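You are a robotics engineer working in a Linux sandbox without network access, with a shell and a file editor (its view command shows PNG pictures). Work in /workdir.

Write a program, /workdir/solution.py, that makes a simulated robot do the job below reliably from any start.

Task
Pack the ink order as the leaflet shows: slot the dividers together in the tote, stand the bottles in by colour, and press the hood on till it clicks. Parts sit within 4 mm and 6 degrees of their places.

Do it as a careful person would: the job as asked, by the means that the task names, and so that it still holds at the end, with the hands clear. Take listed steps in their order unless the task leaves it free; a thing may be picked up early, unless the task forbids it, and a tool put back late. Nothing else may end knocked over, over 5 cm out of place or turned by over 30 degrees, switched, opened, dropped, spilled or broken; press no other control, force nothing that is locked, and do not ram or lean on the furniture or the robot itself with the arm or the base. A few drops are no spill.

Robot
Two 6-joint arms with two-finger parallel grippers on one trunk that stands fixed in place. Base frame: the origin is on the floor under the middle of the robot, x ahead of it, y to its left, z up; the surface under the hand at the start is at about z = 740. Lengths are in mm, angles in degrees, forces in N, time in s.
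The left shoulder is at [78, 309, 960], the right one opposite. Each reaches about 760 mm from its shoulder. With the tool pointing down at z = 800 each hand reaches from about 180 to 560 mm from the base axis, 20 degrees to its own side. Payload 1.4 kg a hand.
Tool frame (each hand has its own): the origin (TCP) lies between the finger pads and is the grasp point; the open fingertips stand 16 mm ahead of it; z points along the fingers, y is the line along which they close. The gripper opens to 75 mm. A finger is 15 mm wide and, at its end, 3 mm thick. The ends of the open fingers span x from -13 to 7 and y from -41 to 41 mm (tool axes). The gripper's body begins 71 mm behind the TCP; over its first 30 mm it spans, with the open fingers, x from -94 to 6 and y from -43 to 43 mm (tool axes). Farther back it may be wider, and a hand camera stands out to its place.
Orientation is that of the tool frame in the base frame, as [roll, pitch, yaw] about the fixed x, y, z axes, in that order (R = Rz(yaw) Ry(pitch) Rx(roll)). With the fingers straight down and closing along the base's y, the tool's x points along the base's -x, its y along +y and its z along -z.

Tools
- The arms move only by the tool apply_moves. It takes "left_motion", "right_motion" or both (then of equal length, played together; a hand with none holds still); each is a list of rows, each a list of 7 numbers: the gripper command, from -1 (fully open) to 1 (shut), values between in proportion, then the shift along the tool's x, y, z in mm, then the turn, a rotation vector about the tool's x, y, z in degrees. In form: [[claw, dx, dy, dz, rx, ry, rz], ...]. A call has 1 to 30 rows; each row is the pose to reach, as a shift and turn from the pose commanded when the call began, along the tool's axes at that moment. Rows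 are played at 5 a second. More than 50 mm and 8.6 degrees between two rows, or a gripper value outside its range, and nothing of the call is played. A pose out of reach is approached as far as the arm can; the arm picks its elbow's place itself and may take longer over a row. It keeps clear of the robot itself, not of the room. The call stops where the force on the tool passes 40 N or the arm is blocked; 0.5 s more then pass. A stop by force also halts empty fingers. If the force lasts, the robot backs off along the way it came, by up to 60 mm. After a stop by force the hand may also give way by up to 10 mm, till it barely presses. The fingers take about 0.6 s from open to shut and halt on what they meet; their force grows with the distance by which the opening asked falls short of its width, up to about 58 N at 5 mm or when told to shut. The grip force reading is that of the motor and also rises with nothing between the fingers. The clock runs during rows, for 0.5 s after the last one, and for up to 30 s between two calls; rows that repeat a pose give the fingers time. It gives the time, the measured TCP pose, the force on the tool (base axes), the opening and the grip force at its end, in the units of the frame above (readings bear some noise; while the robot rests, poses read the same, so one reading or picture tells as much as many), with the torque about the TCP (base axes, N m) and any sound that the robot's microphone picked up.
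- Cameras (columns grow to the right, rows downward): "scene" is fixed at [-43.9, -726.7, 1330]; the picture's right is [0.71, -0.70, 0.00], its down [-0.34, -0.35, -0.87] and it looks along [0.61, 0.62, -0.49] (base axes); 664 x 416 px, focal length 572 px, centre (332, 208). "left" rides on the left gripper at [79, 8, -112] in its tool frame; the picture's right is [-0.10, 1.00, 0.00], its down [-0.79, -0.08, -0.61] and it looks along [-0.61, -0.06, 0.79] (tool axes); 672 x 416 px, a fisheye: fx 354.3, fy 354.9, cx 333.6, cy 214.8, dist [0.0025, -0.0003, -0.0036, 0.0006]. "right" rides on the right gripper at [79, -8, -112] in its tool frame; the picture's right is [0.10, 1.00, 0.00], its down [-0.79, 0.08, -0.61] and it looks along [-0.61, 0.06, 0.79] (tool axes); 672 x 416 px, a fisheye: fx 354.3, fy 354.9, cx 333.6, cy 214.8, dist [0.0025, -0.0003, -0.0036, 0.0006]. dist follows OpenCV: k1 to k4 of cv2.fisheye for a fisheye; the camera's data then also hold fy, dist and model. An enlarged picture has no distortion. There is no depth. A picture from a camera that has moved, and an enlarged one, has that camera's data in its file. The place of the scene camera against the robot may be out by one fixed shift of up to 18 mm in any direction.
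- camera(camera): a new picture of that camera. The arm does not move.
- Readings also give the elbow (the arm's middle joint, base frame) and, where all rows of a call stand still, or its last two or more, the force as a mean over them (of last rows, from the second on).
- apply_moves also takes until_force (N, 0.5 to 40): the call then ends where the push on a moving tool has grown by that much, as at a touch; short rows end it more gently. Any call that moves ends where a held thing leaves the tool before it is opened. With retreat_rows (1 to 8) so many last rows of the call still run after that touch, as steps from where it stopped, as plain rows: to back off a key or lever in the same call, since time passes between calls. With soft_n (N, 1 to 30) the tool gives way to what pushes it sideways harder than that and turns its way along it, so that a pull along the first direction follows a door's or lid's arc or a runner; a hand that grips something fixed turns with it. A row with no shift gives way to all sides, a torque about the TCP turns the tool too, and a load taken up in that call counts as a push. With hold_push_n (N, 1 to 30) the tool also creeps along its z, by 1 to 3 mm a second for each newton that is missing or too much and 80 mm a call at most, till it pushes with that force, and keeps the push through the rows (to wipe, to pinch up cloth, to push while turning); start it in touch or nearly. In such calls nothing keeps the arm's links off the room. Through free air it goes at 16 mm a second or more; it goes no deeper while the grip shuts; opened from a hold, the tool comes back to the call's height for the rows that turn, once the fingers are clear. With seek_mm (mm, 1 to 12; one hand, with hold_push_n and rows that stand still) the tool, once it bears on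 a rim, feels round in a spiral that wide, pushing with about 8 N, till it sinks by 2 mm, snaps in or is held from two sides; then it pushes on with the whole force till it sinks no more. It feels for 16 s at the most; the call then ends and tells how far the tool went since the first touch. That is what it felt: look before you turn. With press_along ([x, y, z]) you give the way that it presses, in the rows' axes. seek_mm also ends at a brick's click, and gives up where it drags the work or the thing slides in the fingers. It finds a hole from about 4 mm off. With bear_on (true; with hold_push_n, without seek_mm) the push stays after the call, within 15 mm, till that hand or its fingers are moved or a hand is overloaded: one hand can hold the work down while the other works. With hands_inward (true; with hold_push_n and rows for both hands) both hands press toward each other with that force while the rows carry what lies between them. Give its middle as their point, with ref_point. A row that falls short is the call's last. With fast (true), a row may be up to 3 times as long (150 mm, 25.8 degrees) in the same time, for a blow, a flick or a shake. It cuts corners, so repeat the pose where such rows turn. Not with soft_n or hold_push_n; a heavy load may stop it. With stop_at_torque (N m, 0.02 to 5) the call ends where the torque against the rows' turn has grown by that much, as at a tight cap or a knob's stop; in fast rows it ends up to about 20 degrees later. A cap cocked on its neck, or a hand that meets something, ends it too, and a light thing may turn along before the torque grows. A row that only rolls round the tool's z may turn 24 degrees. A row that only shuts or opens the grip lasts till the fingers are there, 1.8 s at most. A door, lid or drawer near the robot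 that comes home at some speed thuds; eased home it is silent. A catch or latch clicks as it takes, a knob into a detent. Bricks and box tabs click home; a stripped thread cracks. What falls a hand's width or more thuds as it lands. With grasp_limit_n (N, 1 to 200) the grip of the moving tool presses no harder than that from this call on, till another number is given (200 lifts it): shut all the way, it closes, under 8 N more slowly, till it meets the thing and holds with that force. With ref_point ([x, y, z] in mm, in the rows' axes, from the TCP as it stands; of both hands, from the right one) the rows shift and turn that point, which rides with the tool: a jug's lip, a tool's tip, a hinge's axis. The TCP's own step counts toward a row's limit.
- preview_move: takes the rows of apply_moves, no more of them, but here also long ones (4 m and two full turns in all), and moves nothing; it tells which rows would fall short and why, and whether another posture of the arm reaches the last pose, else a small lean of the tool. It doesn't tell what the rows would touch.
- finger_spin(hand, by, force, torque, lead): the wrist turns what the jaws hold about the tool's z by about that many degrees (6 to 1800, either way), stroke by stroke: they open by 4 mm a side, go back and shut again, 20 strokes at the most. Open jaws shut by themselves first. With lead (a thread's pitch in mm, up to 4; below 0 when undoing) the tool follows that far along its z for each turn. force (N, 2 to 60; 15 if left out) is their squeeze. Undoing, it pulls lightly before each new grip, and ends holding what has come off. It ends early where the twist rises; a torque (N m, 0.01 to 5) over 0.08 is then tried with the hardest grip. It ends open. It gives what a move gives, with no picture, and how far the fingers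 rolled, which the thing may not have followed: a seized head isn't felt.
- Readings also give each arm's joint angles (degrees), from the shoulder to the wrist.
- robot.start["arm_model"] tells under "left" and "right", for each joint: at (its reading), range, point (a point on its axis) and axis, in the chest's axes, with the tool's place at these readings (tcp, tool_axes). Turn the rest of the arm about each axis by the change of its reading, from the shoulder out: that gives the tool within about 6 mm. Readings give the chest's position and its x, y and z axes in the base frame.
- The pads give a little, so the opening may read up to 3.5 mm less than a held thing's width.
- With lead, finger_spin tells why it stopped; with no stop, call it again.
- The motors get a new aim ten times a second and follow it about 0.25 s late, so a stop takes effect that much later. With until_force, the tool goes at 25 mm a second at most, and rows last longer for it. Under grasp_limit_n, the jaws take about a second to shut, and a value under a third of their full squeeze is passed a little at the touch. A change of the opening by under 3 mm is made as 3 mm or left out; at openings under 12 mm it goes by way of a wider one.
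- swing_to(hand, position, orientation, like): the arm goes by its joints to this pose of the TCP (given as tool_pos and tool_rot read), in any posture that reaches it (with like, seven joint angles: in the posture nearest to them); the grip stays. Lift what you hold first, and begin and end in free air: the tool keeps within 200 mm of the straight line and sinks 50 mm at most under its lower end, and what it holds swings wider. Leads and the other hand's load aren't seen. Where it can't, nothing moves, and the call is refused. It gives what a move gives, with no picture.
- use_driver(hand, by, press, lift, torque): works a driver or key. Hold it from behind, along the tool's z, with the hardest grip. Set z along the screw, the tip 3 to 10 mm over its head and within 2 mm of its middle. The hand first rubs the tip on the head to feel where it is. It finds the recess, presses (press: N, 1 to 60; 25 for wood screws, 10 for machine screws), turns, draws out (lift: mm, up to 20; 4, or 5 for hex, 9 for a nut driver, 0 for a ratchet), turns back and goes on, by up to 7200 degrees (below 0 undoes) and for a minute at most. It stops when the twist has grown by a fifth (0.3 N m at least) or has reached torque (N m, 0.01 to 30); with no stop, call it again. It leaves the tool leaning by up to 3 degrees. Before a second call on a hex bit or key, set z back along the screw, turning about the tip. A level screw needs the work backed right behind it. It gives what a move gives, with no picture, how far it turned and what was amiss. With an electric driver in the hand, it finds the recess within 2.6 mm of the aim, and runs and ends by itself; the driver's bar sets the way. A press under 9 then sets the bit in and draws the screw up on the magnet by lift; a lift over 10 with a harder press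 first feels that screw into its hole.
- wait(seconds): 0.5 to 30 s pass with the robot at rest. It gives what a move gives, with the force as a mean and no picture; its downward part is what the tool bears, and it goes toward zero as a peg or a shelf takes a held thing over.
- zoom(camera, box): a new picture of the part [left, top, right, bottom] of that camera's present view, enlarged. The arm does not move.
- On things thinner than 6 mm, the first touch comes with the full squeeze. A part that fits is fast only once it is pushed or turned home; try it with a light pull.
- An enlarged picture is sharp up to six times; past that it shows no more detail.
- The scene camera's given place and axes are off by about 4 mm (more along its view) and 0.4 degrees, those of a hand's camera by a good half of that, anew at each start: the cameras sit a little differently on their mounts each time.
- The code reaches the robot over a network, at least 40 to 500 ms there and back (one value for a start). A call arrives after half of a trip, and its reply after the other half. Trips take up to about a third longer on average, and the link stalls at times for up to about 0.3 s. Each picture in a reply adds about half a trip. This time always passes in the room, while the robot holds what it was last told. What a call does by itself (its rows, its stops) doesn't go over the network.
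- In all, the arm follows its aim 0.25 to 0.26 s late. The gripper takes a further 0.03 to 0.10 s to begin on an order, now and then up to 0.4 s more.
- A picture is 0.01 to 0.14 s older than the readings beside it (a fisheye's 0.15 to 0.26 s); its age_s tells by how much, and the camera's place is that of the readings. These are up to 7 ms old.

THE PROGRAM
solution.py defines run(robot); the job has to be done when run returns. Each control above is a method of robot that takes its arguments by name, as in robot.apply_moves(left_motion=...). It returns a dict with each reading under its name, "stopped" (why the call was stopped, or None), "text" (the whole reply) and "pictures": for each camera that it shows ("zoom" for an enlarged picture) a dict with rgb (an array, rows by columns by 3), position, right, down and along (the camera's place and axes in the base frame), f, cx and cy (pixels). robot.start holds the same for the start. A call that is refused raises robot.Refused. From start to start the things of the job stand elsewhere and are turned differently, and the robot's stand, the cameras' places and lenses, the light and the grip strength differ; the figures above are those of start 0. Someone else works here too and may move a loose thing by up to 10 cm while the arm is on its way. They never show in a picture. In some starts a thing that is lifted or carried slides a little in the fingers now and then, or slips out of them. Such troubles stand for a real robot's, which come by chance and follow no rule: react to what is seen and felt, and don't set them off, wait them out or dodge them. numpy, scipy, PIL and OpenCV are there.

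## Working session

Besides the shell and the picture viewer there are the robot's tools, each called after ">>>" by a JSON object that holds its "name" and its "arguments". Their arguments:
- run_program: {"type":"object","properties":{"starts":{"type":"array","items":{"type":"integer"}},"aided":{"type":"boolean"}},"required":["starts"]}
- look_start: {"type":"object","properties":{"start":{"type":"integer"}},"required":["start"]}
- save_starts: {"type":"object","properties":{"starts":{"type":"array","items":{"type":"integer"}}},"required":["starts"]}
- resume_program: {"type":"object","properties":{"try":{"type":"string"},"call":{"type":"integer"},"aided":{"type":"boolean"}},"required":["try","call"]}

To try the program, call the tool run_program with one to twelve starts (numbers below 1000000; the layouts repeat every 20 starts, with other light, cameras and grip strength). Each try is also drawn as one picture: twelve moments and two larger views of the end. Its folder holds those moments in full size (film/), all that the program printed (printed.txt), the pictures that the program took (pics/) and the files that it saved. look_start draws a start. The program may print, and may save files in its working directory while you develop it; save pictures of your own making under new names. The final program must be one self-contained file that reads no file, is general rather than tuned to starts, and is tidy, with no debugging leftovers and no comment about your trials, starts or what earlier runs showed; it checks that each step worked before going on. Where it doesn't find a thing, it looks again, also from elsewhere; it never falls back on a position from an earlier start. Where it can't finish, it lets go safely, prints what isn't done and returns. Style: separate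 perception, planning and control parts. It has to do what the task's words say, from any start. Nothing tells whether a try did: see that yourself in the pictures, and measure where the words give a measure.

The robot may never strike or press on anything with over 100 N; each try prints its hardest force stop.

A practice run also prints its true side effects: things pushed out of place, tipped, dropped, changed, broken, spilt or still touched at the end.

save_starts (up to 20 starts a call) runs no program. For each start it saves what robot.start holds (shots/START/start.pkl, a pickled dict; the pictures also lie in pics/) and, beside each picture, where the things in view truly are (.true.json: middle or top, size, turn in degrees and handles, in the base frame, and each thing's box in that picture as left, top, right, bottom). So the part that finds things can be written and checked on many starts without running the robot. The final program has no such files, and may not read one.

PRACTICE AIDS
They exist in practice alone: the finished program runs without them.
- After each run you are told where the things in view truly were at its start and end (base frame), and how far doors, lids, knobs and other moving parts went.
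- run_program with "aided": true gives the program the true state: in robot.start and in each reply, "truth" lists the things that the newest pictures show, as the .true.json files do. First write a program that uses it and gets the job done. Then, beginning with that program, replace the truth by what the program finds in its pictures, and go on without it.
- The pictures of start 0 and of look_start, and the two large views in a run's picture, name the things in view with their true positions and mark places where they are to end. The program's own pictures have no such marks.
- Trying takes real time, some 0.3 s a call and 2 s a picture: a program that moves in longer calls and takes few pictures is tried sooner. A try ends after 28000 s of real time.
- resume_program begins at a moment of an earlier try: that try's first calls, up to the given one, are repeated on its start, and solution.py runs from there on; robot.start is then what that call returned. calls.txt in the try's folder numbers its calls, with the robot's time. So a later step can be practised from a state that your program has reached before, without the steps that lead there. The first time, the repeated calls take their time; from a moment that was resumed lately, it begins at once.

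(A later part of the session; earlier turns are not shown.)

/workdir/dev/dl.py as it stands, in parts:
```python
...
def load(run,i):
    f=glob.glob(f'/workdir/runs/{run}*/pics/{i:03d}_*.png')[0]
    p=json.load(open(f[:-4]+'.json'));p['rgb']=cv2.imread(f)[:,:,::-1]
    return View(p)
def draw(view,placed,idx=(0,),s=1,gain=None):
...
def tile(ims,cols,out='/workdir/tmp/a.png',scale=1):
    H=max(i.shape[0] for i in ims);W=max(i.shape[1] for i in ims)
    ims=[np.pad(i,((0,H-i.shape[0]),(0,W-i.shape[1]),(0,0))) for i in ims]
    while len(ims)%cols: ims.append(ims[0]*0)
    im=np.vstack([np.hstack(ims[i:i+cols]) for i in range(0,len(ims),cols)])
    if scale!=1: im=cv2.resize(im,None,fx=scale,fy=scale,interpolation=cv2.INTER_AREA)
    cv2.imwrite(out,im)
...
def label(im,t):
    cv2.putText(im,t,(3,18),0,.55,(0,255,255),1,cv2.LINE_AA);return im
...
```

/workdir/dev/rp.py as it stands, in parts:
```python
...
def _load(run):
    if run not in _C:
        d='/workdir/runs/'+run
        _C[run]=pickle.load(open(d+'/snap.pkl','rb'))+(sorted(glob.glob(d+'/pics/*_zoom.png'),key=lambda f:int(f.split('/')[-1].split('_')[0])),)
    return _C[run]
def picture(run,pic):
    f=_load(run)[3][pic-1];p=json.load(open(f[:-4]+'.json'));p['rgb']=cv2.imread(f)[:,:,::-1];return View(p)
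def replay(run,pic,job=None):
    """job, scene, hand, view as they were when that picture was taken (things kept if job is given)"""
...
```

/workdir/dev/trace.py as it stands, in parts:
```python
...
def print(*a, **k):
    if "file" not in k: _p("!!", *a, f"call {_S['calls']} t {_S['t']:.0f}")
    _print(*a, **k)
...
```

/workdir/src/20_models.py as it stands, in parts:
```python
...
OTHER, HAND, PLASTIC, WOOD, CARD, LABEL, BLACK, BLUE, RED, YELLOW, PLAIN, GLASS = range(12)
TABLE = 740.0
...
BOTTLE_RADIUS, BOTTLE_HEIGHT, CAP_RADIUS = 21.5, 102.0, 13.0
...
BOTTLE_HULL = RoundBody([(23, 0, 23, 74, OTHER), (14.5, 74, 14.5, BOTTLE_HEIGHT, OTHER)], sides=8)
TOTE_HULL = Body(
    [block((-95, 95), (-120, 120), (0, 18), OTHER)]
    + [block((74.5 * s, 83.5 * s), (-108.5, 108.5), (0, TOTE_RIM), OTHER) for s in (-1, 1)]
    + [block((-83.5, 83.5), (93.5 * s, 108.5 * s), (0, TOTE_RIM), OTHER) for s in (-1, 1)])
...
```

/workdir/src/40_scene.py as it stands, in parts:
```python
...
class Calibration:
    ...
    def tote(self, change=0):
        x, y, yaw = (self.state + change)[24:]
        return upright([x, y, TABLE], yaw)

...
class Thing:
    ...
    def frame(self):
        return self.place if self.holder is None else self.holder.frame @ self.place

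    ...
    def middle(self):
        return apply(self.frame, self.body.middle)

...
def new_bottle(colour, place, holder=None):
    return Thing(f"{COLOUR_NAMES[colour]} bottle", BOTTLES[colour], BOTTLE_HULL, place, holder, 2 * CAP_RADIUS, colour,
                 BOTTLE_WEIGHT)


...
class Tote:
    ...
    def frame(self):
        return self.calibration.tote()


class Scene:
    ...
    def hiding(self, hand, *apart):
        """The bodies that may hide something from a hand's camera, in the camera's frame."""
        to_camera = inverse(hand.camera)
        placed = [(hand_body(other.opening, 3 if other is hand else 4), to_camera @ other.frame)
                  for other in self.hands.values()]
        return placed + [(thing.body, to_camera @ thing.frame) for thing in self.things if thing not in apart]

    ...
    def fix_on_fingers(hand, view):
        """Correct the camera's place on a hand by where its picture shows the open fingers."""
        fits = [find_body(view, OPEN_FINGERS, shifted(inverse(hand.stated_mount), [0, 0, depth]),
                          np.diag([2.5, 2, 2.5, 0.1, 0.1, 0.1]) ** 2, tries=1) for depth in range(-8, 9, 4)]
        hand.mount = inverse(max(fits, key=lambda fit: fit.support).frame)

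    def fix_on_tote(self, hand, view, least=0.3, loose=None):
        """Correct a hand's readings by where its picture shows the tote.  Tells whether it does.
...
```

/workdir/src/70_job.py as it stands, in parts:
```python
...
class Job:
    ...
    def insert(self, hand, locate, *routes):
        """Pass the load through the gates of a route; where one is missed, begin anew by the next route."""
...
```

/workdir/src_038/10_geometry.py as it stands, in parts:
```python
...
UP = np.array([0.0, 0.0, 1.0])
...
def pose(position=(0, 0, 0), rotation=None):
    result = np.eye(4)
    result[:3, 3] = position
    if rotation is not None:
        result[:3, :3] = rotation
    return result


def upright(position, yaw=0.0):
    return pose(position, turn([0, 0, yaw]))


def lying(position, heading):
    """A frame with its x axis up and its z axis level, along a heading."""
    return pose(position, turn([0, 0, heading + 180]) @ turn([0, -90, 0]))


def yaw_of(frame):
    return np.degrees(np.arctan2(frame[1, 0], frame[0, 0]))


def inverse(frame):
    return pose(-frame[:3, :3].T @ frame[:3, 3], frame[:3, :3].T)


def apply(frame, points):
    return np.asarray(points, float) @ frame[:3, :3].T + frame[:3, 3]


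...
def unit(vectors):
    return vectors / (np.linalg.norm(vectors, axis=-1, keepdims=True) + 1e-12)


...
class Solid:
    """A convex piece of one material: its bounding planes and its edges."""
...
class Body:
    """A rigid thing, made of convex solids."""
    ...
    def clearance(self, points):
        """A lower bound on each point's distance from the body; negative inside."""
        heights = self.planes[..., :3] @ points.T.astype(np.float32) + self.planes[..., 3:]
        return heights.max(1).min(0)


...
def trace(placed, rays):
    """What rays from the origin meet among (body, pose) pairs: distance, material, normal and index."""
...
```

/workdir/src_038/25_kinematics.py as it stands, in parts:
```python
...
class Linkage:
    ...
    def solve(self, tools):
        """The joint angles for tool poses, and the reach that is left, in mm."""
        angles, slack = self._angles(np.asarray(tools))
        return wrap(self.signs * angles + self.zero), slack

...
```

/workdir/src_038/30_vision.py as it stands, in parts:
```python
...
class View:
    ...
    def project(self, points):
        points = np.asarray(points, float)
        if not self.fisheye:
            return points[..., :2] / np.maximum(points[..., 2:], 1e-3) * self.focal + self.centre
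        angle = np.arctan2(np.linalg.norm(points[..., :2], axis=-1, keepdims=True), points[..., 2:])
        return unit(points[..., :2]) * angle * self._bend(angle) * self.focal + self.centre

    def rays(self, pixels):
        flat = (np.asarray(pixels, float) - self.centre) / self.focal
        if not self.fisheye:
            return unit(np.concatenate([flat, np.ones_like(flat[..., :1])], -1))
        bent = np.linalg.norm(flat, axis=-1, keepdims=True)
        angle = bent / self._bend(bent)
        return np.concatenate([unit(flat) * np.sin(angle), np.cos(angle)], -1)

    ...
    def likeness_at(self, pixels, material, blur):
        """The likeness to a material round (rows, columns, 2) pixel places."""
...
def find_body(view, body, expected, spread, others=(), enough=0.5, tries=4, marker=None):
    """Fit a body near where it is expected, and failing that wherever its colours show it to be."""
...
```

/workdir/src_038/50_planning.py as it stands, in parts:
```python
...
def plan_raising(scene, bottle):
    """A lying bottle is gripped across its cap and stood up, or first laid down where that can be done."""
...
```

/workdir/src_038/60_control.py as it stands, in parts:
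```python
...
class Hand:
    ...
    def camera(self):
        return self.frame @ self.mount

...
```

```bash
cd /workdir && cat > tmp/cover.py <<'E'
import sys;sys.path.insert(0,'/workdir/dev')
from dl import *
class R: pass
TY={3:-60,4:-60,6:-60,11:-60,12:-60,13:-110,14:40,19:-60}
def make(n):
    r=R();r.start=pickle.load(open(f'/workdir/shots/{n}/start.pkl','rb'));job=Job(r);sc=job.scene
    sc.calibration.state[24:]=[584 if n%20==19 else 534,TY.get(n%20,-10),0]
    T={}
    for f in glob.glob(f'/workdir/shots/{n}/pics/*.true.json'):
        j=json.load(open(f)); j=j if isinstance(j,list) else j.get('things',j)
        for t in j:
            if 'bottle' in t['name']: T[tuple(t['middle'])]=t['name'].split()[0]
    B=[new_bottle({'black':BLACK,'blue':BLUE,'red':RED}[c],pose([p[0],p[1],TABLE])) for p,c in T.items()]
    return job,sc,B
def cases(B,step=30):
    for b in B:
        for h in range(0,360,step):
            d=np.array([np.cos(np.radians(h)),np.sin(np.radians(h)),0])
            mid=b.frame[:3,3]+76*d+BOTTLE_RADIUS*UP
            yield b,h,lying(mid,h)@pose(-BOTTLE_HULL.middle)
if __name__=='__main__':
    out=[]
    for n in map(int,sys.argv[2:]):
        job,sc,B=make(n)
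        for b,h,fr in cases([b for b in B if b.frame[0,3]>560 or b.frame[1,3]>sc.tote.frame[1,3]-190]):
            l=new_bottle(b.colour,fr);sc.things=[sc.tote,l]
            if TOTE_HULL.clearance(apply(inverse(sc.tote.frame)@fr,[(0,0,z) for z in (5,50,97)])).min()<18: continue
            t=time.time();p=plan_raising(sc,l)
            out.append((n,b.frame[:2,3],h,l.middle[:2],p.cost))
        print(n,len(out),np.mean([np.isfinite(o[-1]) for o in out]),round(time.time()-t,1),flush=True)
    pickle.dump(out,open(sys.argv[1],'wb'))
E
export OMP_NUM_THREADS=1; python -c "
import json;print(open('shots/278/pics/000_scene.true.json').read()[:500])"; (timeout 550 python tmp/cover.py tmp/cov0.pkl 18 4 13 & timeout 550 python tmp/cover.py tmp/cov1.pkl 19 7 14; wait)
```

```text
{"time_s": 0.0, "things": [{"name": "short divider", "centre": [549.0, 160.0, 782.0], "size": [147.0, 3.0, 72.0], "yaw": 7.0, "tilt": 0, "foot_top_z": [746.0, 818.0], "box": [273, 173, 311, 215]}, {"name": "short divider", "centre": [544.0, 198.0, 782.0], "size": [147.0, 3.0, 72.0], "yaw": 7.0, "tilt": 0, "foot_top_z": [746.0, 818.0], "box": [272, 169, 301, 201]}, {"name": "short divider", "centre": [539.0, 235.0, 782.0], "size": [147.0, 3.0, 72.0], "yaw": 7.0, "tilt": 0, "foot_top_z": [746.0, 8Traceback (most recent call last):
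  File "/workdir/tmp/cover.py", line 24, in <module>
    job,sc,B=make(n)
             ~~~~^^^
  File "/workdir/tmp/cover.py", line 12, in make
    if 'bottle' in t['name']: T[tuple(t['middle'])]=t['name'].split()[0]
                                      ~^^^^^^^^^^
KeyError: 'middle'
Traceback (most recent call last):
  File "/workdir/tmp/cover.py", line 24, in <module>
    job,sc,B=make(n)
             ~~~~^^^
  File "/workdir/tmp/cover.py", line 12, in make
    if 'bottle' in t['name']: T[tuple(t['middle'])]=t['name'].split()[0]
                                      ~^^^^^^^^^^
KeyError: 'middle'
```

```bash
cd /workdir && sed -i "s/t\['middle'\]/t['centre']/" tmp/cover.py; export OMP_NUM_THREADS=1; (timeout 550 python tmp/cover.py tmp/cov0.pkl 18 4 13 & timeout 550 python tmp/cover.py tmp/cov1.pkl 19 7 14; wait); python - <<'E'
import pickle,numpy as np
o=pickle.load(open('/workdir/tmp/cov0.pkl','rb'))+pickle.load(open('/workdir/tmp/cov1.pkl','rb'))
import collections
by=collections.defaultdict(list)
for n,p,h,m,c in o: by[n,tuple(p.astype(int))].append((h,c))
for k,v in by.items():
    bad=[h for h,c in v if not np.isfinite(c)]
    if bad: print(k[0],*k[1],len(v),bad)
E
```

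```text
18 48 0.9166666666666666 1.9
19 62 0.8064516129032258 2.2
4 96 0.9166666666666666 1.9
7 123 0.8292682926829268 2.0
13 144 0.9444444444444444 1.9
14 172 0.877906976744186 2.2
18 632 -188 9 [0, 30, 60, 330]
4 715 -448 12 [0, 60, 270, 330]
19 714 -319 12 [0, 30, 60, 90, 300, 330]
19 715 -481 12 [0, 30, 60, 270, 300, 330]
7 673 -186 10 [0, 30, 60, 90, 330]
7 671 -275 12 [0, 30, 60, 90]
```

```bash
cd /workdir && cat > tmp/lf0.py <<'E'
import sys;sys.path.insert(0,'/workdir/dev')
from dl import *
ims=[]
for d in ('042_start278','041_start267','042_start279','041_start264','042_start280','041_start274'):
    files=sorted(glob.glob(f'runs/{d}/pics/*_zoom.png'),key=lambda f:int(f.split('/')[-1].split('_')[0]))
    f=files[1]; im=cv2.imread(f); ims.append(label(im[:560],d))
tile(ims,3,scale=0.9)
E
OMP_NUM_THREADS=1 python tmp/lf0.py; sed -n 1,292p src/30_vision.py
```

```text
# =============================================================================
# Perception, part 1: pictures, colours, and fitting shapes to their edges.
# =============================================================================

# For each material the range of log(red / green) and log(blue / green).
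HUES = {
    PLASTIC: ((-0.36, 0.04), (0.00, 0.36)),
    WOOD: ((0.02, 0.75), (-0.80, -0.15)),
    CARD: ((-0.05, 0.55), (-0.85, -0.15)),
    LABEL: ((-0.20, 0.20), (-0.22, 0.18)),
    BLACK: ((-0.28, 0.22), (-0.25, 0.28)),
    BLUE: ((-1.50, -0.15), (0.42, 1.60)),
    RED: ((0.70, 3.00), (-0.50, 0.60)),
    YELLOW: ((0.00, 0.45), (-3.00, -0.80)),
}
RIM_HUES = {**HUES, YELLOW: ((0.00, 0.45), (-3.00, -0.20))}     # gloss pales a face that is seen edge-on


def likeness(rgb, material, hues=HUES):
    """How well colours agree with a material, from 0 to 1."""
    if material not in hues:
        return np.ones(rgb.shape[:-1], np.float32)
    logs = np.log(rgb + np.float32(6))
    miss = 0
    for channel, (low, high) in zip((0, 2), hues[material]):
        hue = logs[..., channel] - logs[..., 1]
        miss = miss + (hue - np.clip(hue, low, high)) ** 2
    return np.exp(-miss / np.float32(2 * 0.06 ** 2))


class View:
    """A picture with its camera.  Points are given in the camera's frame."""

    def __init__(self, picture):
        self.rgb = picture["rgb"].astype(np.float32)
        axes = nearest_rotation([picture[name] for name in ("right", "down", "along")])
        self.camera = pose(picture["position"], axes)
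        self.focal = np.array([picture["f"], picture.get("fy", picture["f"])])
        self.centre = np.array([picture["cx"], picture["cy"]]) - 0.5
        self.fisheye = picture.get("model") == "fisheye"
        self.distortion = np.array(picture["dist"] if self.fisheye else np.zeros(4), float)
        self.size = np.array(self.rgb.shape[1::-1])
        self._likeness = {}

    def _bend(self, angle):
        return 1 + sum(k * angle ** (2 * i + 2) for i, k in enumerate(self.distortion))

    def project(self, points):
        points = np.asarray(points, float)
        if not self.fisheye:
            return points[..., :2] / np.maximum(points[..., 2:], 1e-3) * self.focal + self.centre
        angle = np.arctan2(np.linalg.norm(points[..., :2], axis=-1, keepdims=True), points[..., 2:])
        return unit(points[..., :2]) * angle * self._bend(angle) * self.focal + self.centre

    def rays(self, pixels):
        flat = (np.asarray(pixels, float) - self.centre) / self.focal
        if not self.fisheye:
            return unit(np.concatenate([flat, np.ones_like(flat[..., :1])], -1))
        bent = np.linalg.norm(flat, axis=-1, keepdims=True)
        angle = bent / self._bend(bent)
        return np.concatenate([unit(flat) * np.sin(angle), np.cos(angle)], -1)

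    def contains(self, pixels, border=0):
        return np.all((pixels >= border) & (pixels <= self.size - 1 - border), axis=-1)

    def sample(self, pixels):
        """Colours at an array of (rows, columns, 2) pixel places."""
        return cv2.remap(self.rgb, pixels.astype(np.float32), None, cv2.INTER_LINEAR,
                         borderMode=cv2.BORDER_REPLICATE)

    def likeness_at(self, pixels, material, blur):
        """The likeness to a material round (rows, columns, 2) pixel places."""
        if (material, blur) not in self._likeness:
            half = cv2.resize(self.rgb, None, fx=0.5, fy=0.5, interpolation=cv2.INTER_AREA)
            alike = likeness(half, material)
            if material == BLACK:
                alike *= np.clip(4 - 5 * half[..., 1] / np.median(half[..., 1]), 0, 1)
            self._likeness[material, blur] = cv2.GaussianBlur(alike, (0, 0), blur / 2)
        return cv2.remap(self._likeness[material, blur], (pixels / 2 - 0.25).astype(np.float32), None,
                         cv2.INTER_LINEAR, borderValue=0.3)


class EdgeSet:
    """The visible edge points of one body, and the picture's edges that may be theirs."""

    def __init__(self, view, placed, index, reach, spacing=4.0):
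        self.view, self.index, self.spacing = view, index, spacing
        self._predict(placed)
        self._search(reach)

    def _predict(self, placed):
        view, (body, frame) = self.view, placed[self.index]
        points, directions = body.outline(inverse(frame)[:3, 3], self.spacing)
        seen = apply(frame, points)
        pixels = view.project(seen)
        along = view.project(apply(frame, points + 0.5 * directions)) - pixels
        keep = view.contains(pixels, 5) & (seen[:, 2] > 5) & (np.linalg.norm(along, axis=1) > 0.15)
        keep[keep] = trace(placed, unit(seen[keep]))[0] > np.linalg.norm(seen[keep], axis=1) - 1.5
        points, seen, pixels = points[keep], seen[keep], pixels[keep]
        across = unit(along[keep]) @ np.array([[0.0, 1.0], [-1.0, 0.0]])
        rays = [view.rays(pixels + step * across) for step in (-3.0, -1.0, 1.0, 3.0)]
        depth, material, normal, owner = (
            part.reshape(4, len(points), *part.shape[1:]) for part in trace(placed, np.vstack(rays)))

        def step_between(i, j):
            gap = np.abs(np.sum((rays[j] * depth[j][:, None] - rays[i] * depth[i][:, None]) * normal[i], 1))
            return (gap > 4) & ((owner[i] >= 0) | (owner[j] >= 0)) | (material[i] != material[j])

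        def crease_between(i, j):
            return np.linalg.norm(normal[i] - normal[j], axis=1) > 0.45

        crowded = step_between(0, 1) | step_between(2, 3)
        busy = crease_between(0, 1) | crease_between(2, 3)
        keep = ~crowded & (step_between(1, 2) | crease_between(1, 2) & ~busy)
        keep &= (material != HAND).all(0) & (owner[1:3] == self.index).any(0)
        _, first = np.unique(np.round(points[keep] / 0.3), axis=0, return_index=True)
        keep = np.flatnonzero(keep)[first]
        self.points, self.pixels, self.across = points[keep], pixels[keep], across[keep]
        self.sides = material[1:3, keep]
        self.scale = view.focal[0] / np.linalg.norm(seen[keep], axis=1)

    def _search(self, reach):
        candidates = max(6, int(0.8 * reach))
        self.places, self.merits = np.zeros((2, len(self.points), candidates))
        if not len(self.points):
            return
        half = int(np.clip(reach * np.median(self.scale), 5, 70))
        steps = np.arange(-half - 2, half + 3.0)
        line = self.pixels[:, None] + steps[:, None] * self.across[:, None]
        along = self.across[:, None, ::-1] * [1, -1]
        profile = np.mean([self.view.sample(line + k * along) for k in (-2.4, -0.8, 0.8, 2.4)], 0)
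        slope = np.linalg.norm(profile[:, 2:] - profile[:, :-2], axis=2)
        faint = (self.sides == GLASS).any(0) & (self.sides != YELLOW).all(0)
        if faint.any():
            slope[faint] = self._faint_slope(line[faint], along[faint])
        before, here, after = slope[:, :-2], slope[:, 1:-1], slope[:, 2:]
        sides = profile[:, :-4], profile[:, 4:]
        contrast = np.maximum(here - 2.0, 0) / (8 + 0.1 * profile[:, 2:-2].mean(2))
        merit = contrast / (contrast + 0.6) * ((here >= before) & (here > after))
        merit *= self.view.contains(line[:, 2:-2], 2)
        for colours, materials in zip(sides, self.sides):
            for material in np.unique(materials):
                rows = materials == material
                merit[rows] *= 0.05 + 0.95 * likeness(colours[rows], material, RIM_HUES)
        peak = steps[2:-2] + np.clip(0.5 * (after - before) / (2 * here - before - after + 1e-6), -1, 1)
        best = np.argsort(-merit, axis=1)[:, :candidates]
        self.merits = np.take_along_axis(merit, best, 1)
        self.places = np.take_along_axis(peak, best, 1)

    def _faint_slope(self, line, along):
        """The edges of clear things show only as a step that keeps on along them."""
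        profiles = np.array([self.view.sample(line + k * along) for k in np.linspace(-30, 30, 25)])
        steps = np.sort(profiles[:, :, 2:] - profiles[:, :, :-2], axis=0)[7:-7].mean(0)
        return np.minimum(3 * np.linalg.norm(steps, axis=2), 30 + 0.01 * np.linalg.norm(steps, axis=2))

    def moved(self, frame):
        """How far each point has moved across its edge, in pixels, with the body at frame."""
        return np.sum((self.view.project(apply(frame, self.points)) - self.pixels) * self.across, 1)

    def slopes(self, frame):
        """How fast the points move as the body shifts and turns."""
        return slopes_of(lambda step: self.moved(nudge(frame, step)), 6, 0.01).T

    def equations(self, moved, slopes, blur):
        """The normal equations for a step that takes the points to their likeliest edges."""
        sigma = np.maximum(blur * self.scale, 0.8)
        gaps = self.places - moved[..., None]
        belief = self.merits * np.exp(-0.5 * (gaps / sigma[:, None]) ** 2)
        total = belief.sum(-1)
        weights = total / (total + 0.15) / sigma ** 2 * self.spacing / 12.0
        wanted = (belief * gaps).sum(-1) / (total + 1e-9)
        return (slopes * weights[..., None, :]) @ slopes.T, (weights * wanted) @ slopes.T

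    def support(self, moved, blur=0.0):
        """For each point the merit of the edge that it lies on."""
        gaps = (self.places - moved[..., None]) / np.maximum(blur * self.scale, 1.2)[:, None]
        return (self.merits * np.exp(-0.5 * gaps ** 2)).max(-1, initial=0)


@dataclass
class Fit:
    frame: np.ndarray      # the body's pose in the camera's frame
    support: float         # the mean merit of the edges under its outline, 0 to 1
    points: int
    doubt: np.ndarray      # the covariance of its shift and turn

    @property
    def worth(self):
        return self.support * min(self.points, 60)


def fit_body(view, body, expected, spread, others=(), reach=8.0, start=None, spacing=4.0):
    """Fit one body to the picture's edges, among other bodies that may hide it.

    spread is the covariance of the expected pose's shift and turn along the body's
    axes.  reach is how far its outline may be from the picture's, in mm.
    """
    prior = np.linalg.inv(spread)
    frame = expected if start is None else start
    while True:
        edges = EdgeSet(view, [(body, frame), *others], 0, reach, spacing)
        if len(edges.points) < 8:
            return Fit(frame, 0.0, len(edges.points), spread)
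        for blur in reach * np.array([0.5, 0.35, 0.25, 0.18, 0.12, 0.12]):
            information, wish = edges.equations(edges.moved(frame), edges.slopes(frame), blur)
            frame = nudge(frame, np.linalg.solve(information + prior, wish + prior @ offset(frame, expected)))
        if reach < 2.0:
            return Fit(frame, float(edges.support(edges.moved(frame)).mean()), len(edges.points),
                       np.linalg.inv(information + prior))
        reach /= 2.5


def fits_around(view, body, expected, spread, others, centre):
    """Fits from the few best poses that many random guesses about a centre slide to."""
    edges = EdgeSet(view, [(body, centre), *others], 0, 18.0, 5.0)
    if len(edges.points) < 8:
        return []
    prior, slopes, home = np.linalg.inv(spread), edges.slopes(centre), offset(centre, expected)
    sizes = np.geomspace(0.25, 1.6, 60)[:, None]
    steps = sizes * np.random.default_rng(0).multivariate_normal(np.zeros(6), spread, len(sizes))
    for blur in (3.5, 2.8, 2.2, 1.7, 1.3, 1.0, 1.0):
        information, wish = edges.equations(steps @ slopes, slopes, blur)
        steps += np.linalg.solve(information + prior, (wish + (home - steps) @ prior)[..., None])[..., 0]
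    scores = edges.support(steps @ slopes, 1.0).sum(1) - 0.5 * np.sum((steps - home) @ prior * (steps - home), 1)
    chosen = []
    for step in steps[np.argsort(-scores)]:
        if all(np.abs((step - other) @ slopes / edges.scale).max() > 3 for other in chosen):
            chosen.append(step)
    return [fit_body(view, body, expected, spread, others, 4.0, nudge(centre, step)) for step in chosen[:3]]


def colour_probes(view, body, frame, others, step):
    """Points on the body with their materials, and points beside it, where these must be absent."""
    corners = view.project(apply(frame, body.corners))
    pitch = step * view.focal[0] / np.linalg.norm(apply(frame, body.middle))
    low = np.maximum(corners.min(0) - 4 * pitch, 0)
    high = np.minimum(corners.max(0) + 4 * pitch, view.size)
    nothing = np.zeros((0, 3)), np.zeros(0, int), np.zeros(0)
    if np.any(high - low < 4 * pitch):
        return nothing
    grid = np.stack(np.meshgrid(*(np.arange(a, b, pitch) for a, b in zip(low, high))), -1)
    rays = view.rays(grid.reshape(-1, 2))
    depth, material, _, owner = trace([(body, frame), *others], rays)
    inside = (owner == 0).reshape(grid.shape[:2])
    if not inside.any():
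        return nothing
    away, nearest = distance_transform_edt(~inside, return_indices=True)
    nearest = np.ravel_multi_index(nearest, inside.shape).ravel()
    keep = (away.ravel() < 3.1) & (owner <= 0)
    keep &= np.isin(material[nearest], list(HUES))
    points = apply(inverse(frame), rays * depth[nearest, None])
    return points[keep], material[nearest][keep], np.where(owner == 0, 1.0, -0.7)[keep]


def search_body(view, body, expected, spread, others=(), step=9.0, seed=0):
    """A rough pose from the colours alone: rounds of random guesses, each about the last one's best."""
    random = np.random.default_rng(seed)
    prior, cloud, mean = np.linalg.inv(spread), spread, np.zeros(6)
    for blur in (12, 9, 7, 5, 4, 3, 3, 2, 2, 2):
        frame = nudge(expected, mean)
        points, materials, weights = colour_probes(view, body, frame, others, step)
        if len(points) < 10:
            break
        steps = random.multivariate_normal(mean, cloud, 240)
        turns = Rotation.from_rotvec(steps[:, 3:], degrees=True).as_matrix()
        pixels = view.project(apply(expected, points @ turns.transpose(0, 2, 1) + steps[:, None, :3]))
        score = -0.002 * np.sum(steps @ prior * steps, 1)
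        for material in np.unique(materials):
            mine = materials == material
            share = weights[mine] / np.sqrt(mine.sum() * len(mine))
            score += view.likeness_at(pixels[:, mine], material, blur) @ share
        best = steps[np.argsort(-score)[:24]]
        cloud = 0.3 * cloud + 0.7 * (best - mean).T @ (best - mean) / len(best)
        mean = best.mean(0)
    return nudge(expected, mean)


def find_body(view, body, expected, spread, others=(), enough=0.5, tries=4, marker=None):
    """Fit a body near where it is expected, and failing that wherever its colours show it to be."""
    near = best = fit_body(view, body, expected, spread, others)
    marker, fits = marker or body, []
    for seed in range(tries):
        if seed == 0:
            fits = fits_around(view, body, expected, spread, others, expected)
        elif best.support < enough or best.points < 30:
            start = search_body(view, marker, expected, spread, others, min(9, marker.radius / 10), seed)
            fits = [fit_body(view, body, expected, spread, others, start=start),
                    *fits_around(view, body, expected, spread / 4, others, start)]
        best = max([best, *fits], key=lambda found: found.worth)
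    return best if best.worth > 1.08 * near.worth else near
```

View /workdir/tmp/a.png

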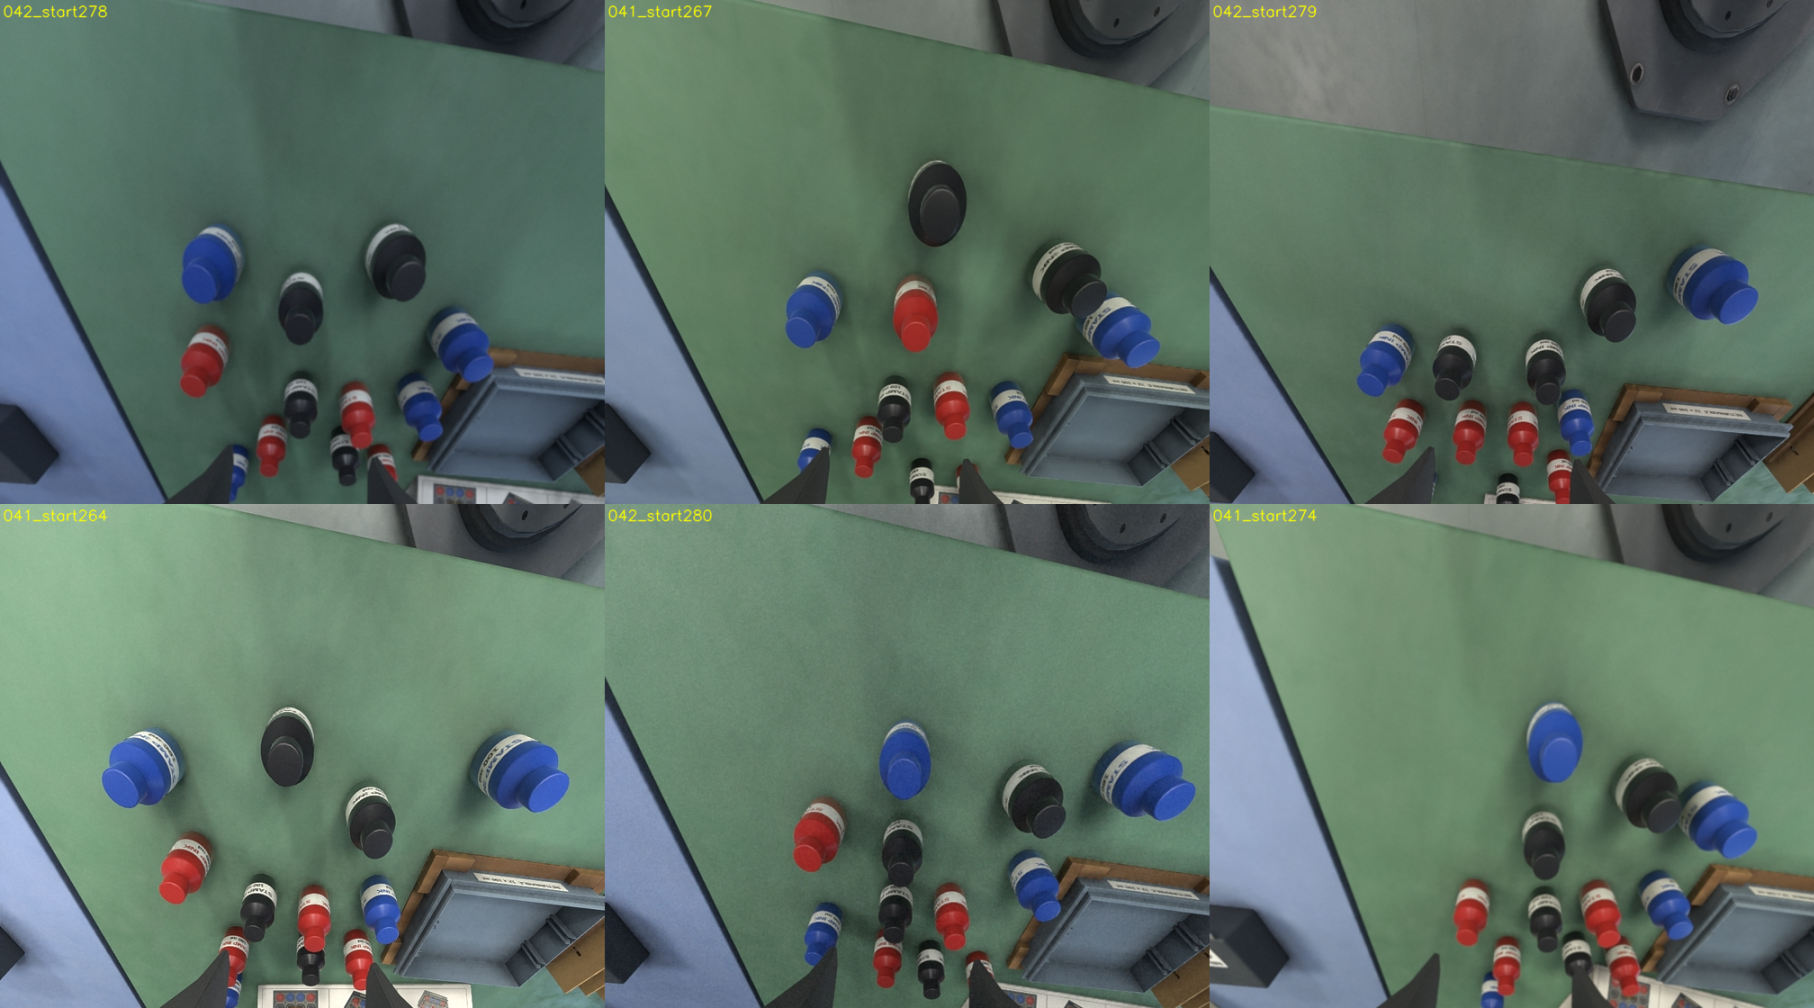

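```bash
cd /workdir && cat > tmp/lf1.py <<'E'
import sys;sys.path.insert(0,'/workdir/dev')
from rp import *
ims=[]
run='040_start218'
L=open(f'runs/{run}/log.txt').read().split('== take_divider')[0]
print(re.findall(r'look (\w+) pic(\d+)',L) if (re:=__import__('re')) else 0)
for p in range(1,9):
    v=picture(run,p); ims.append(label(v.rgb[:,:,::-1].astype(np.uint8).copy(),str(p)))
tile(ims,4,scale=0.7)
E
OMP_NUM_THREADS=1 python tmp/lf1.py
```

```text
[('right', '1'), ('right', '2'), ('right', '3'), ('right', '4'), ('left', '5'), ('left', '6'), ('left', '7')]
```

View /workdir/tmp/a.png

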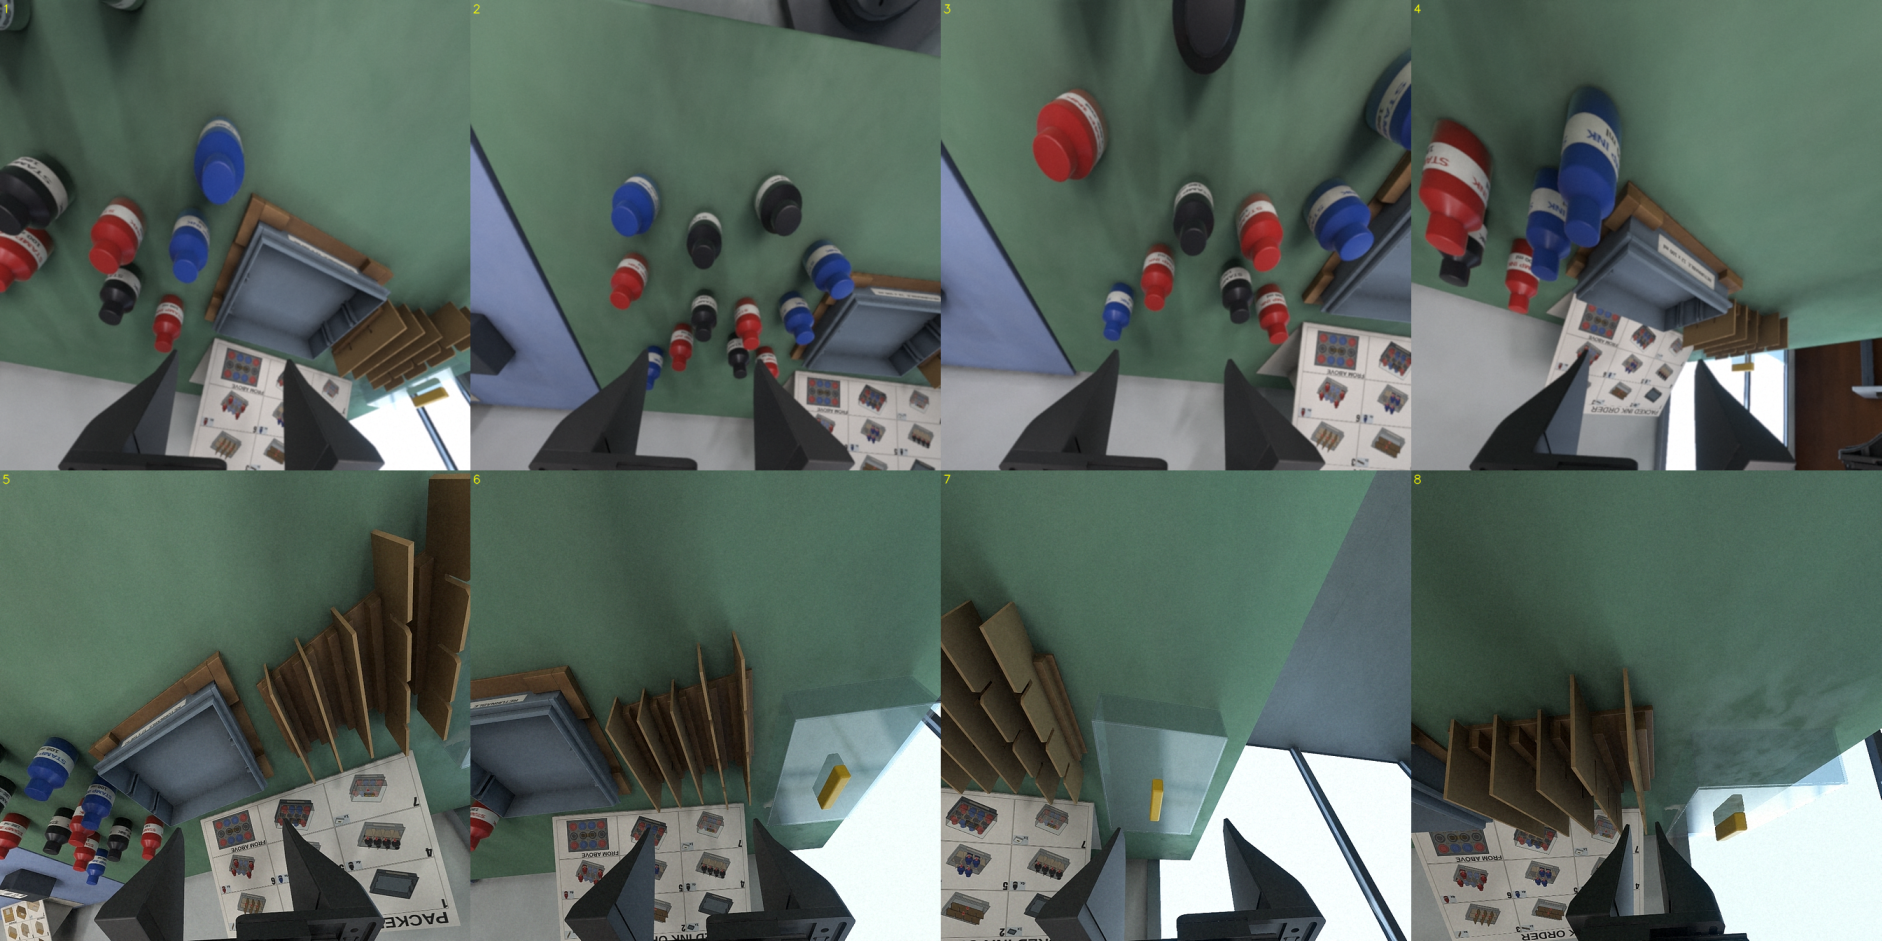

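```bash
cd /workdir && cat > tmp/lf2.py <<'E'
import sys;sys.path.insert(0,'/workdir/dev')
from rp import *
run='040_start218'
def ray(p,px):
    job,sc,h,v=replay(run,p); sc.calibration.state=_last.state.copy() if 0 else sc.calibration.state
    if p in(1,5): sc.fix_on_fingers(h,v)
    sc.fix_on_tote(h,v)
    c=inverse(sc.tote.frame)@h.camera
    return c[:3,3],c[:3,:3]@v.rays(np.array(px)/0.7)
def table(p,px):
    o,d=ray(p,px);return o-d*o[2]/d[2]
def tri(*a):
    R=[ray(*x) for x in a];A=sum(np.eye(3)-np.outer(d,d) for o,d in R);return np.linalg.solve(A,sum((np.eye(3)-np.outer(d,d))@o for o,d in R))
print('foot -y',table(1,(215,339)),table(5,(201,352)),table(6,(553-470,816-470)),table(3,(1303-941,322)))
print('foot +y',table(5,(410,282)),table(6,(743-470,804-470)))
print('back -y',table(3,(1254-941,374)),table(4,(1547-1411,311)))
print('top +y',tri((5,(455,452)),(4,(1662-1411,416))))
E
OMP_NUM_THREADS=1 python tmp/lf2.py
```

```text
foot -y [152.44 -77.94   0.  ] [152.11 -83.84   0.  ] [149.28 -81.87   0.  ] [148.28 -79.21   0.  ]
foot +y [169.48 333.34   0.  ] [174.34 337.84   0.  ]
back -y [342.65 -92.93   0.  ] [334.98 -88.92  -0.  ]
top +y [267.03 304.26 257.73]
```

```bash
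cd /workdir && cat > tmp/lf3.py <<'E'
import sys;sys.path.insert(0,'/workdir/dev')
from rp import *
import re
def leaflet(w=210,x1=106,z1=262,back=190):
    return Body([Solid([(x,y,z) for x,z in ((0,0),(x1,z1),(back,0)) for y in (-w,w)],LABEL)])
LF=leaflet()
runs={}
for d in sorted(glob.glob('runs/03[67]_start*')+glob.glob('runs/040_start*')):
    if os.path.exists(d+'/snap.pkl') if (os:=__import__('os')) else 0: runs[int(d.split('start')[1])%20]=d[5:]
print(sorted(runs))
if __name__=='__main__':
  ims=[];out={}
  for n in sorted(runs)[int(sys.argv[1])::2]:
    run=runs[n];L=open(f'runs/{run}/log.txt').read().split('== take_divider')[0]
    P=re.findall(r'look (\w+) pic(\d+)',L);p=max(int(b) for a,b in P if a=='right')
    for pic in (p,p+1):
        job,sc,h,v=replay(run,pic)
        if pic==p+1: sc.fix_on_fingers(h,v)
        sc.fix_on_tote(h,v);t=time.time()
        oth=sc.hiding(h)
        fits=[find_body(v,LF,inverse(h.camera)@sc.tote.frame@pose([170,y,0]),np.diag([25,50,1,.3,.3,6])**2,oth,tries=3) for y in (-80,20,120)]
        f=max(fits,key=lambda f:f.support*f.points);pl=inverse(sc.tote.frame)@h.camera@f.frame
        print(n,pic,pl[:3,3].round(),round(yaw_of(pl),1),'s%.2f n%d'%(f.support,f.points),['%.2f'%g.support for g in fits],round(time.time()-t,1),flush=True)
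        out[n,pic==p]=(pl,f.support)
        if pic==p: ims.append(label(draw(v,[(LF,f.frame),*oth])[300:],str(n)))
  tile(ims,3,f'/workdir/tmp/m{sys.argv[1]}.png',0.9);pickle.dump(out,open(f'tmp/lf_{sys.argv[1]}.pkl','wb'))
E
export OMP_NUM_THREADS=1; python tmp/lf3.py 0 > tmp/l0.txt & python tmp/lf3.py 1 > tmp/l1.txt; wait; cat tmp/l0.txt tmp/l1.txt | sort -n
```

```text
[1, 2, 3, 4, 5, 7, 9, 10, 11, 12, 13, 14, 15, 16, 17, 18, 19]
[1, 2, 3, 4, 5, 7, 9, 10, 11, 12, 13, 14, 15, 16, 17, 18, 19]
1 7 [169. -83.   2.] -3.3 s0.60 n159 ['0.60', '0.30', '0.26'] 1.9
1 8 [159. -94.  -0.] 0.6 s0.74 n106 ['0.74', '0.58', '0.27'] 0.8
2 7 [ 215. -124.   -0.] 5.1 s0.33 n135 ['0.33', '0.35', '0.44'] 2.4
2 8 [171.  20.  -0.] -8.5 s0.39 n117 ['0.53', '0.39', '0.32'] 1.1
3 4 [199. -70.   1.] -6.8 s0.49 n226 ['0.49', '0.30', '0.30'] 3.2
3 5 [202.   3.   0.] -1.5 s0.67 n85 ['0.60', '0.63', '0.67'] 0.6
4 10 [ 172. -128.    0.] 7.7 s0.71 n132 ['0.71', '0.73', '0.34'] 1.0
4 9 [173.  19.   1.] 2.1 s0.38 n278 ['0.73', '0.38', '0.32'] 2.4
5 4 [180. -79.   2.] -5.1 s0.66 n201 ['0.66', '0.26', '0.29'] 2.0
5 5 [165.  -2.  -0.] -5.7 s0.54 n98 ['0.83', '0.54', '0.55'] 0.6
7 4 [201. -48.  -0.] -2.9 s0.41 n194 ['0.41', '0.29', '0.28'] 2.9
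7 5 [196. -41.   0.] -1.3 s0.91 n93 ['0.81', '0.91', '0.91'] 0.7
9 4 [203.  79.  -1.] 4.1 s0.47 n278 ['0.45', '0.47', '0.46'] 2.9
9 5 [171.  65.   0.] -5.3 s0.64 n161 ['0.57', '0.59', '0.64'] 0.6
10 4 [151.  76.   1.] 5.4 s0.64 n261 ['0.31', '0.64', '0.58'] 2.3
10 5 [137.  56.  -0.] 4.2 s0.64 n134 ['0.63', '0.50', '0.64'] 0.5
11 4 [188. 104.  -1.] -2.1 s0.42 n253 ['0.33', '0.42', '0.39'] 2.8
11 5 [152.  13.  -0.] 1.1 s0.52 n120 ['0.85', '0.52', '0.53'] 0.6
12 4 [190. 104.   0.] 1.6 s0.39 n264 ['0.48', '0.37', '0.39'] 3.1
12 5 [178. 104.  -0.] 3.2 s0.36 n179 ['0.87', '0.56', '0.36'] 0.5
13 4 [196.  99.   1.] -1.2 s0.34 n293 ['0.42', '0.34', '0.39'] 2.6
13 5 [173. -25.  -0.] -2.2 s0.91 n75 ['0.91', '0.57', '0.91'] 0.3
14 4 [190.  71.   0.] 3.1 s0.35 n210 ['0.28', '0.35', '0.35'] 2.3
14 5 [153.  -8.   0.] -7.0 s0.53 n101 ['0.53', '0.53', '0.47'] 0.9
15 4 [208. -83.  -0.] 0.7 s0.33 n246 ['0.33', '0.34', '0.45'] 2.4
15 5 [167. 136.  -0.] -13.3 s0.54 n198 ['0.44', '0.54', '0.54'] 1.4
16 4 [204. -82.   1.] 0.4 s0.37 n271 ['0.37', '0.36', '0.34'] 2.5
16 5 [163.  20.  -0.] -14.3 s0.69 n85 ['0.65', '0.69', '0.58'] 0.4
17 4 [192. 120.   0.] 2.2 s0.48 n265 ['0.33', '0.34', '0.48'] 2.6
17 5 [190. 119.   1.] 4.9 s0.49 n183 ['0.27', '0.35', '0.49'] 1.8
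18 4 [158. 125.   1.] -3.5 s0.47 n256 ['0.25', '0.34', '0.47'] 2.5
18 5 [154. 116.  -1.] -3.4 s0.57 n231 ['0.60', '0.64', '0.57'] 0.2
19 4 [201. -95.   0.] -3.6 s0.60 n204 ['0.60', '0.26', '0.26'] 1.8
19 5 [197. -95.  -1.] -4.0 s0.79 n156 ['0.79', '0.82', '0.82'] 0.8
```

```bash
cd /workdir && cat > tmp/lf4.py <<'E'
import sys;sys.path.insert(0,'/workdir/dev')
from rp import *
import re,os
W,X1,Z1,BACK=210,106,262,190
LF=Body([Solid([(x,y,z) for x,z in ((0,0),(X1,Z1),(BACK,0)) for y in (-W,W)],LABEL)])
POSES=np.array([upright([x,y,0],yaw) for x in range(120,241,8) for y in range(-176,177,8) for yaw in range(-12,13,2)])
up=unit(np.array([X1,0,Z1],float))
PAIRS=np.array([[(0,y,0)+d*up,(-d,y,0)] for y in range(-200,201,40) for d in (6,14)]
  +[[(0,s*(W-d),0)+h*up,(h*.4,s*(W+d+h*.3),0)] for s in(-1,1) for h in (6,14,22) for d in (5,12,30)])
def evidence(sc,h,v):
    step=6
    grid=np.stack(np.meshgrid(*(np.arange(0,n,step) for n in v.size)),-1)
    hidden=(trace(sc.hiding(h),v.rays(grid.reshape(-1,2)))[3]>=0).reshape(grid.shape[:2])
    pts=PAIRS.reshape(-1,3)@POSES[:,:3,:3].transpose(0,2,1)+POSES[:,None,:3,3]
    seen=apply(inverse(h.camera)@sc.tote.frame,pts);px=v.project(seen)
    white=v.likeness_at(px,LABEL,1.5).reshape(len(POSES),-1,2)
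    free=1-cv2.remap(hidden.astype(np.float32),(px/step).astype(np.float32),None,cv2.INTER_LINEAR,borderValue=1).reshape(len(POSES),-1,2)
    return ((white[...,0]-.5)*free[...,0]-(white[...,1]-.5)*free[...,1])-0,free
runs={}
for d in sorted(glob.glob('runs/03[0267]_start*')+glob.glob('runs/040_start*')):
    if os.path.exists(d+'/snap.pkl'): runs[int(d.split('start')[1])%20]=d[5:]
if __name__=='__main__':
  ims=[];out={}
  for n in sorted(runs)[int(sys.argv[1])::2]:
    run=runs[n];L=open(f'runs/{run}/log.txt').read().split('== take_divider')[0]
    P=re.findall(r'look (\w+) pic(\d+)',L);p=max(int(b) for a,b in P if a=='right');S=0;txt=''
    for pic in range(1,p+2):
        job,sc,h,v=replay(run,pic)
        if pic in(1,p+1): sc.fix_on_fingers(h,v)
        sc.fix_on_tote(h,v);t=time.time()
        e,free=evidence(sc,h,v);e=e.sum(1);S=S+e;k=e.argmax()
        txt+=f' {POSES[k,:2,3].astype(int)}{yaw_of(POSES[k]):.0f}:{e[k]:.0f}'
        if pic==1: first=(v,h.camera.copy(),sc.tote.frame,sc.hiding(h))
    k=S.argmax();pl=POSES[k];print(n,pl[:2,3],round(yaw_of(pl)),round(S[k]),txt,round(time.time()-t,1),flush=True);out[n]=pl
    v,c,T,oth=first
    ims.append(label(draw(v,[(LF,inverse(c)@T@pl),*oth])[340:],str(n)))
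  tile(ims,3,f'/workdir/tmp/m{sys.argv[1]}.png',0.9);pickle.dump(out,open(f'tmp/lf_{sys.argv[1]}.pkl','wb'))
E
export OMP_NUM_THREADS=1; python tmp/lf4.py 0 > tmp/l0.txt & python tmp/lf4.py 1 > tmp/l1.txt; wait; cat tmp/l0.txt tmp/l1.txt | sort -n | cut -c1-200
```

```text
0 [152.  64.] -6 42  [136  64]0:16 [136 -96]2:15 [232 128]-12:12 [192  72]-6:17 [160  56]-4:21 0.1
1 [136. -88.] -2 90  [ 200 -104]-4:16 [136 -88]-2:18 [136 -96]0:19 [ 168 -104]12:11 [136 -88]-2:17 [ 120 -104]12:8 [176 -32]-12:15 [120 -88]-6:11 0.1
2 [128. 128.] 2 59  [128  80]6:16 [120  88]-4:16 [128 104]-4:14 [128 168]2:13 [136 -40]0:12 [120   0]8:13 [184  80]6:20 [136 136]0:14 0.1
3 [192. -72.] -2 80  [192 -88]0:20 [192 -72]-2:20 [192 -72]-2:23 [192 -64]-4:14 [184  88]4:9 0.1
4 [ 168. -128.] 8 77  [136  24]8:17 [ 136 -144]0:12 [ 176 -176]12:13 [ 160 -104]10:12 [ 168 -144]10:15 [152  80]6:11 [ 184 -128]4:8 [ 152 -152]4:11 [192  80]6:17 [ 160 -128]2:10 0.1
5 [152. -72.] -6 79  [160  72]-4:19 [152 -72]-6:23 [152 -72]-6:25 [184 -32]-12:16 [160 -88]-2:11 0.1
6 [136. -96.] -6 54  [128  32]2:19 [ 128 -104]-6:14 [ 128 -128]-6:14 [184  64]10:14 [160 -96]0:12 0.1
7 [192.  88.] -4 43  [144  40]12:15 [136  64]6:10 [240  96]-12:12 [200  80]12:18 [184 -40]-2:16 0.1
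8 [152.   8.] 2 66  [152  80]2:16 [144 -56]2:12 [152 112]0:15 [192  80]-10:15 [152   8]0:19 0.1
9 [152.  88.] -8 66  [152  72]-6:16 [152  96]-10:18 [152 120]-6:14 [192  80]6:21 [152  72]-6:18 0.1
10 [128.  88.] 4 49  [128  48]8:21 [144 -48]2:14 [232 112]-10:14 [200 104]12:19 [120 168]2:16 0.1
11 [136. -56.] 0 51  [136  48]0:19 [136 -56]0:15 [128 104]2:15 [192 104]0:20 [136 -24]2:19 0.1
12 [176. -40.] 2 64  [176  64]0:17 [176 -48]2:17 [176 -40]2:19 [192 -32]-2:15 [152  96]10:10 0.1
13 [168. -24.] -2 89  [ 160 -112]0:24 [160 -48]-2:20 [168 -24]-2:27 [184   8]-8:17 [168 -24]-2:17 0.1
14 [152.  96.] -12 38  [ 160 -176]4:14 [152  96]-12:15 [224   0]-4:11 [192  -8]0:14 [240   0]2:11 0.1
15 [184. 104.] 0 51  [120 144]4:14 [136 120]0:12 [240 104]-12:15 [208  96]10:16 [160 128]-12:22 0.1
16 [136. -80.] -10 39  [ 128 -120]-12:14 [136 -56]-12:11 [176 120]-12:13 [184  72]6:18 [168 104]0:12 0.1
17 [128.  88.] 4 37  [136  40]6:14 [ 144 -160]4:14 [184 112]-4:10 [184  72]6:19 [120  72]12:13 0.1
18 [144.  96.] -2 48  [144  56]0:14 [144  88]-2:16 [208 128]-6:12 [224  96]10:16 [152 128]-4:19 0.1
19 [184. -96.] -4 86  [184 -88]-6:22 [184 -96]-4:16 [184 -96]-4:20 [192 -80]-8:13 [184 -88]-2:17 0.1
```

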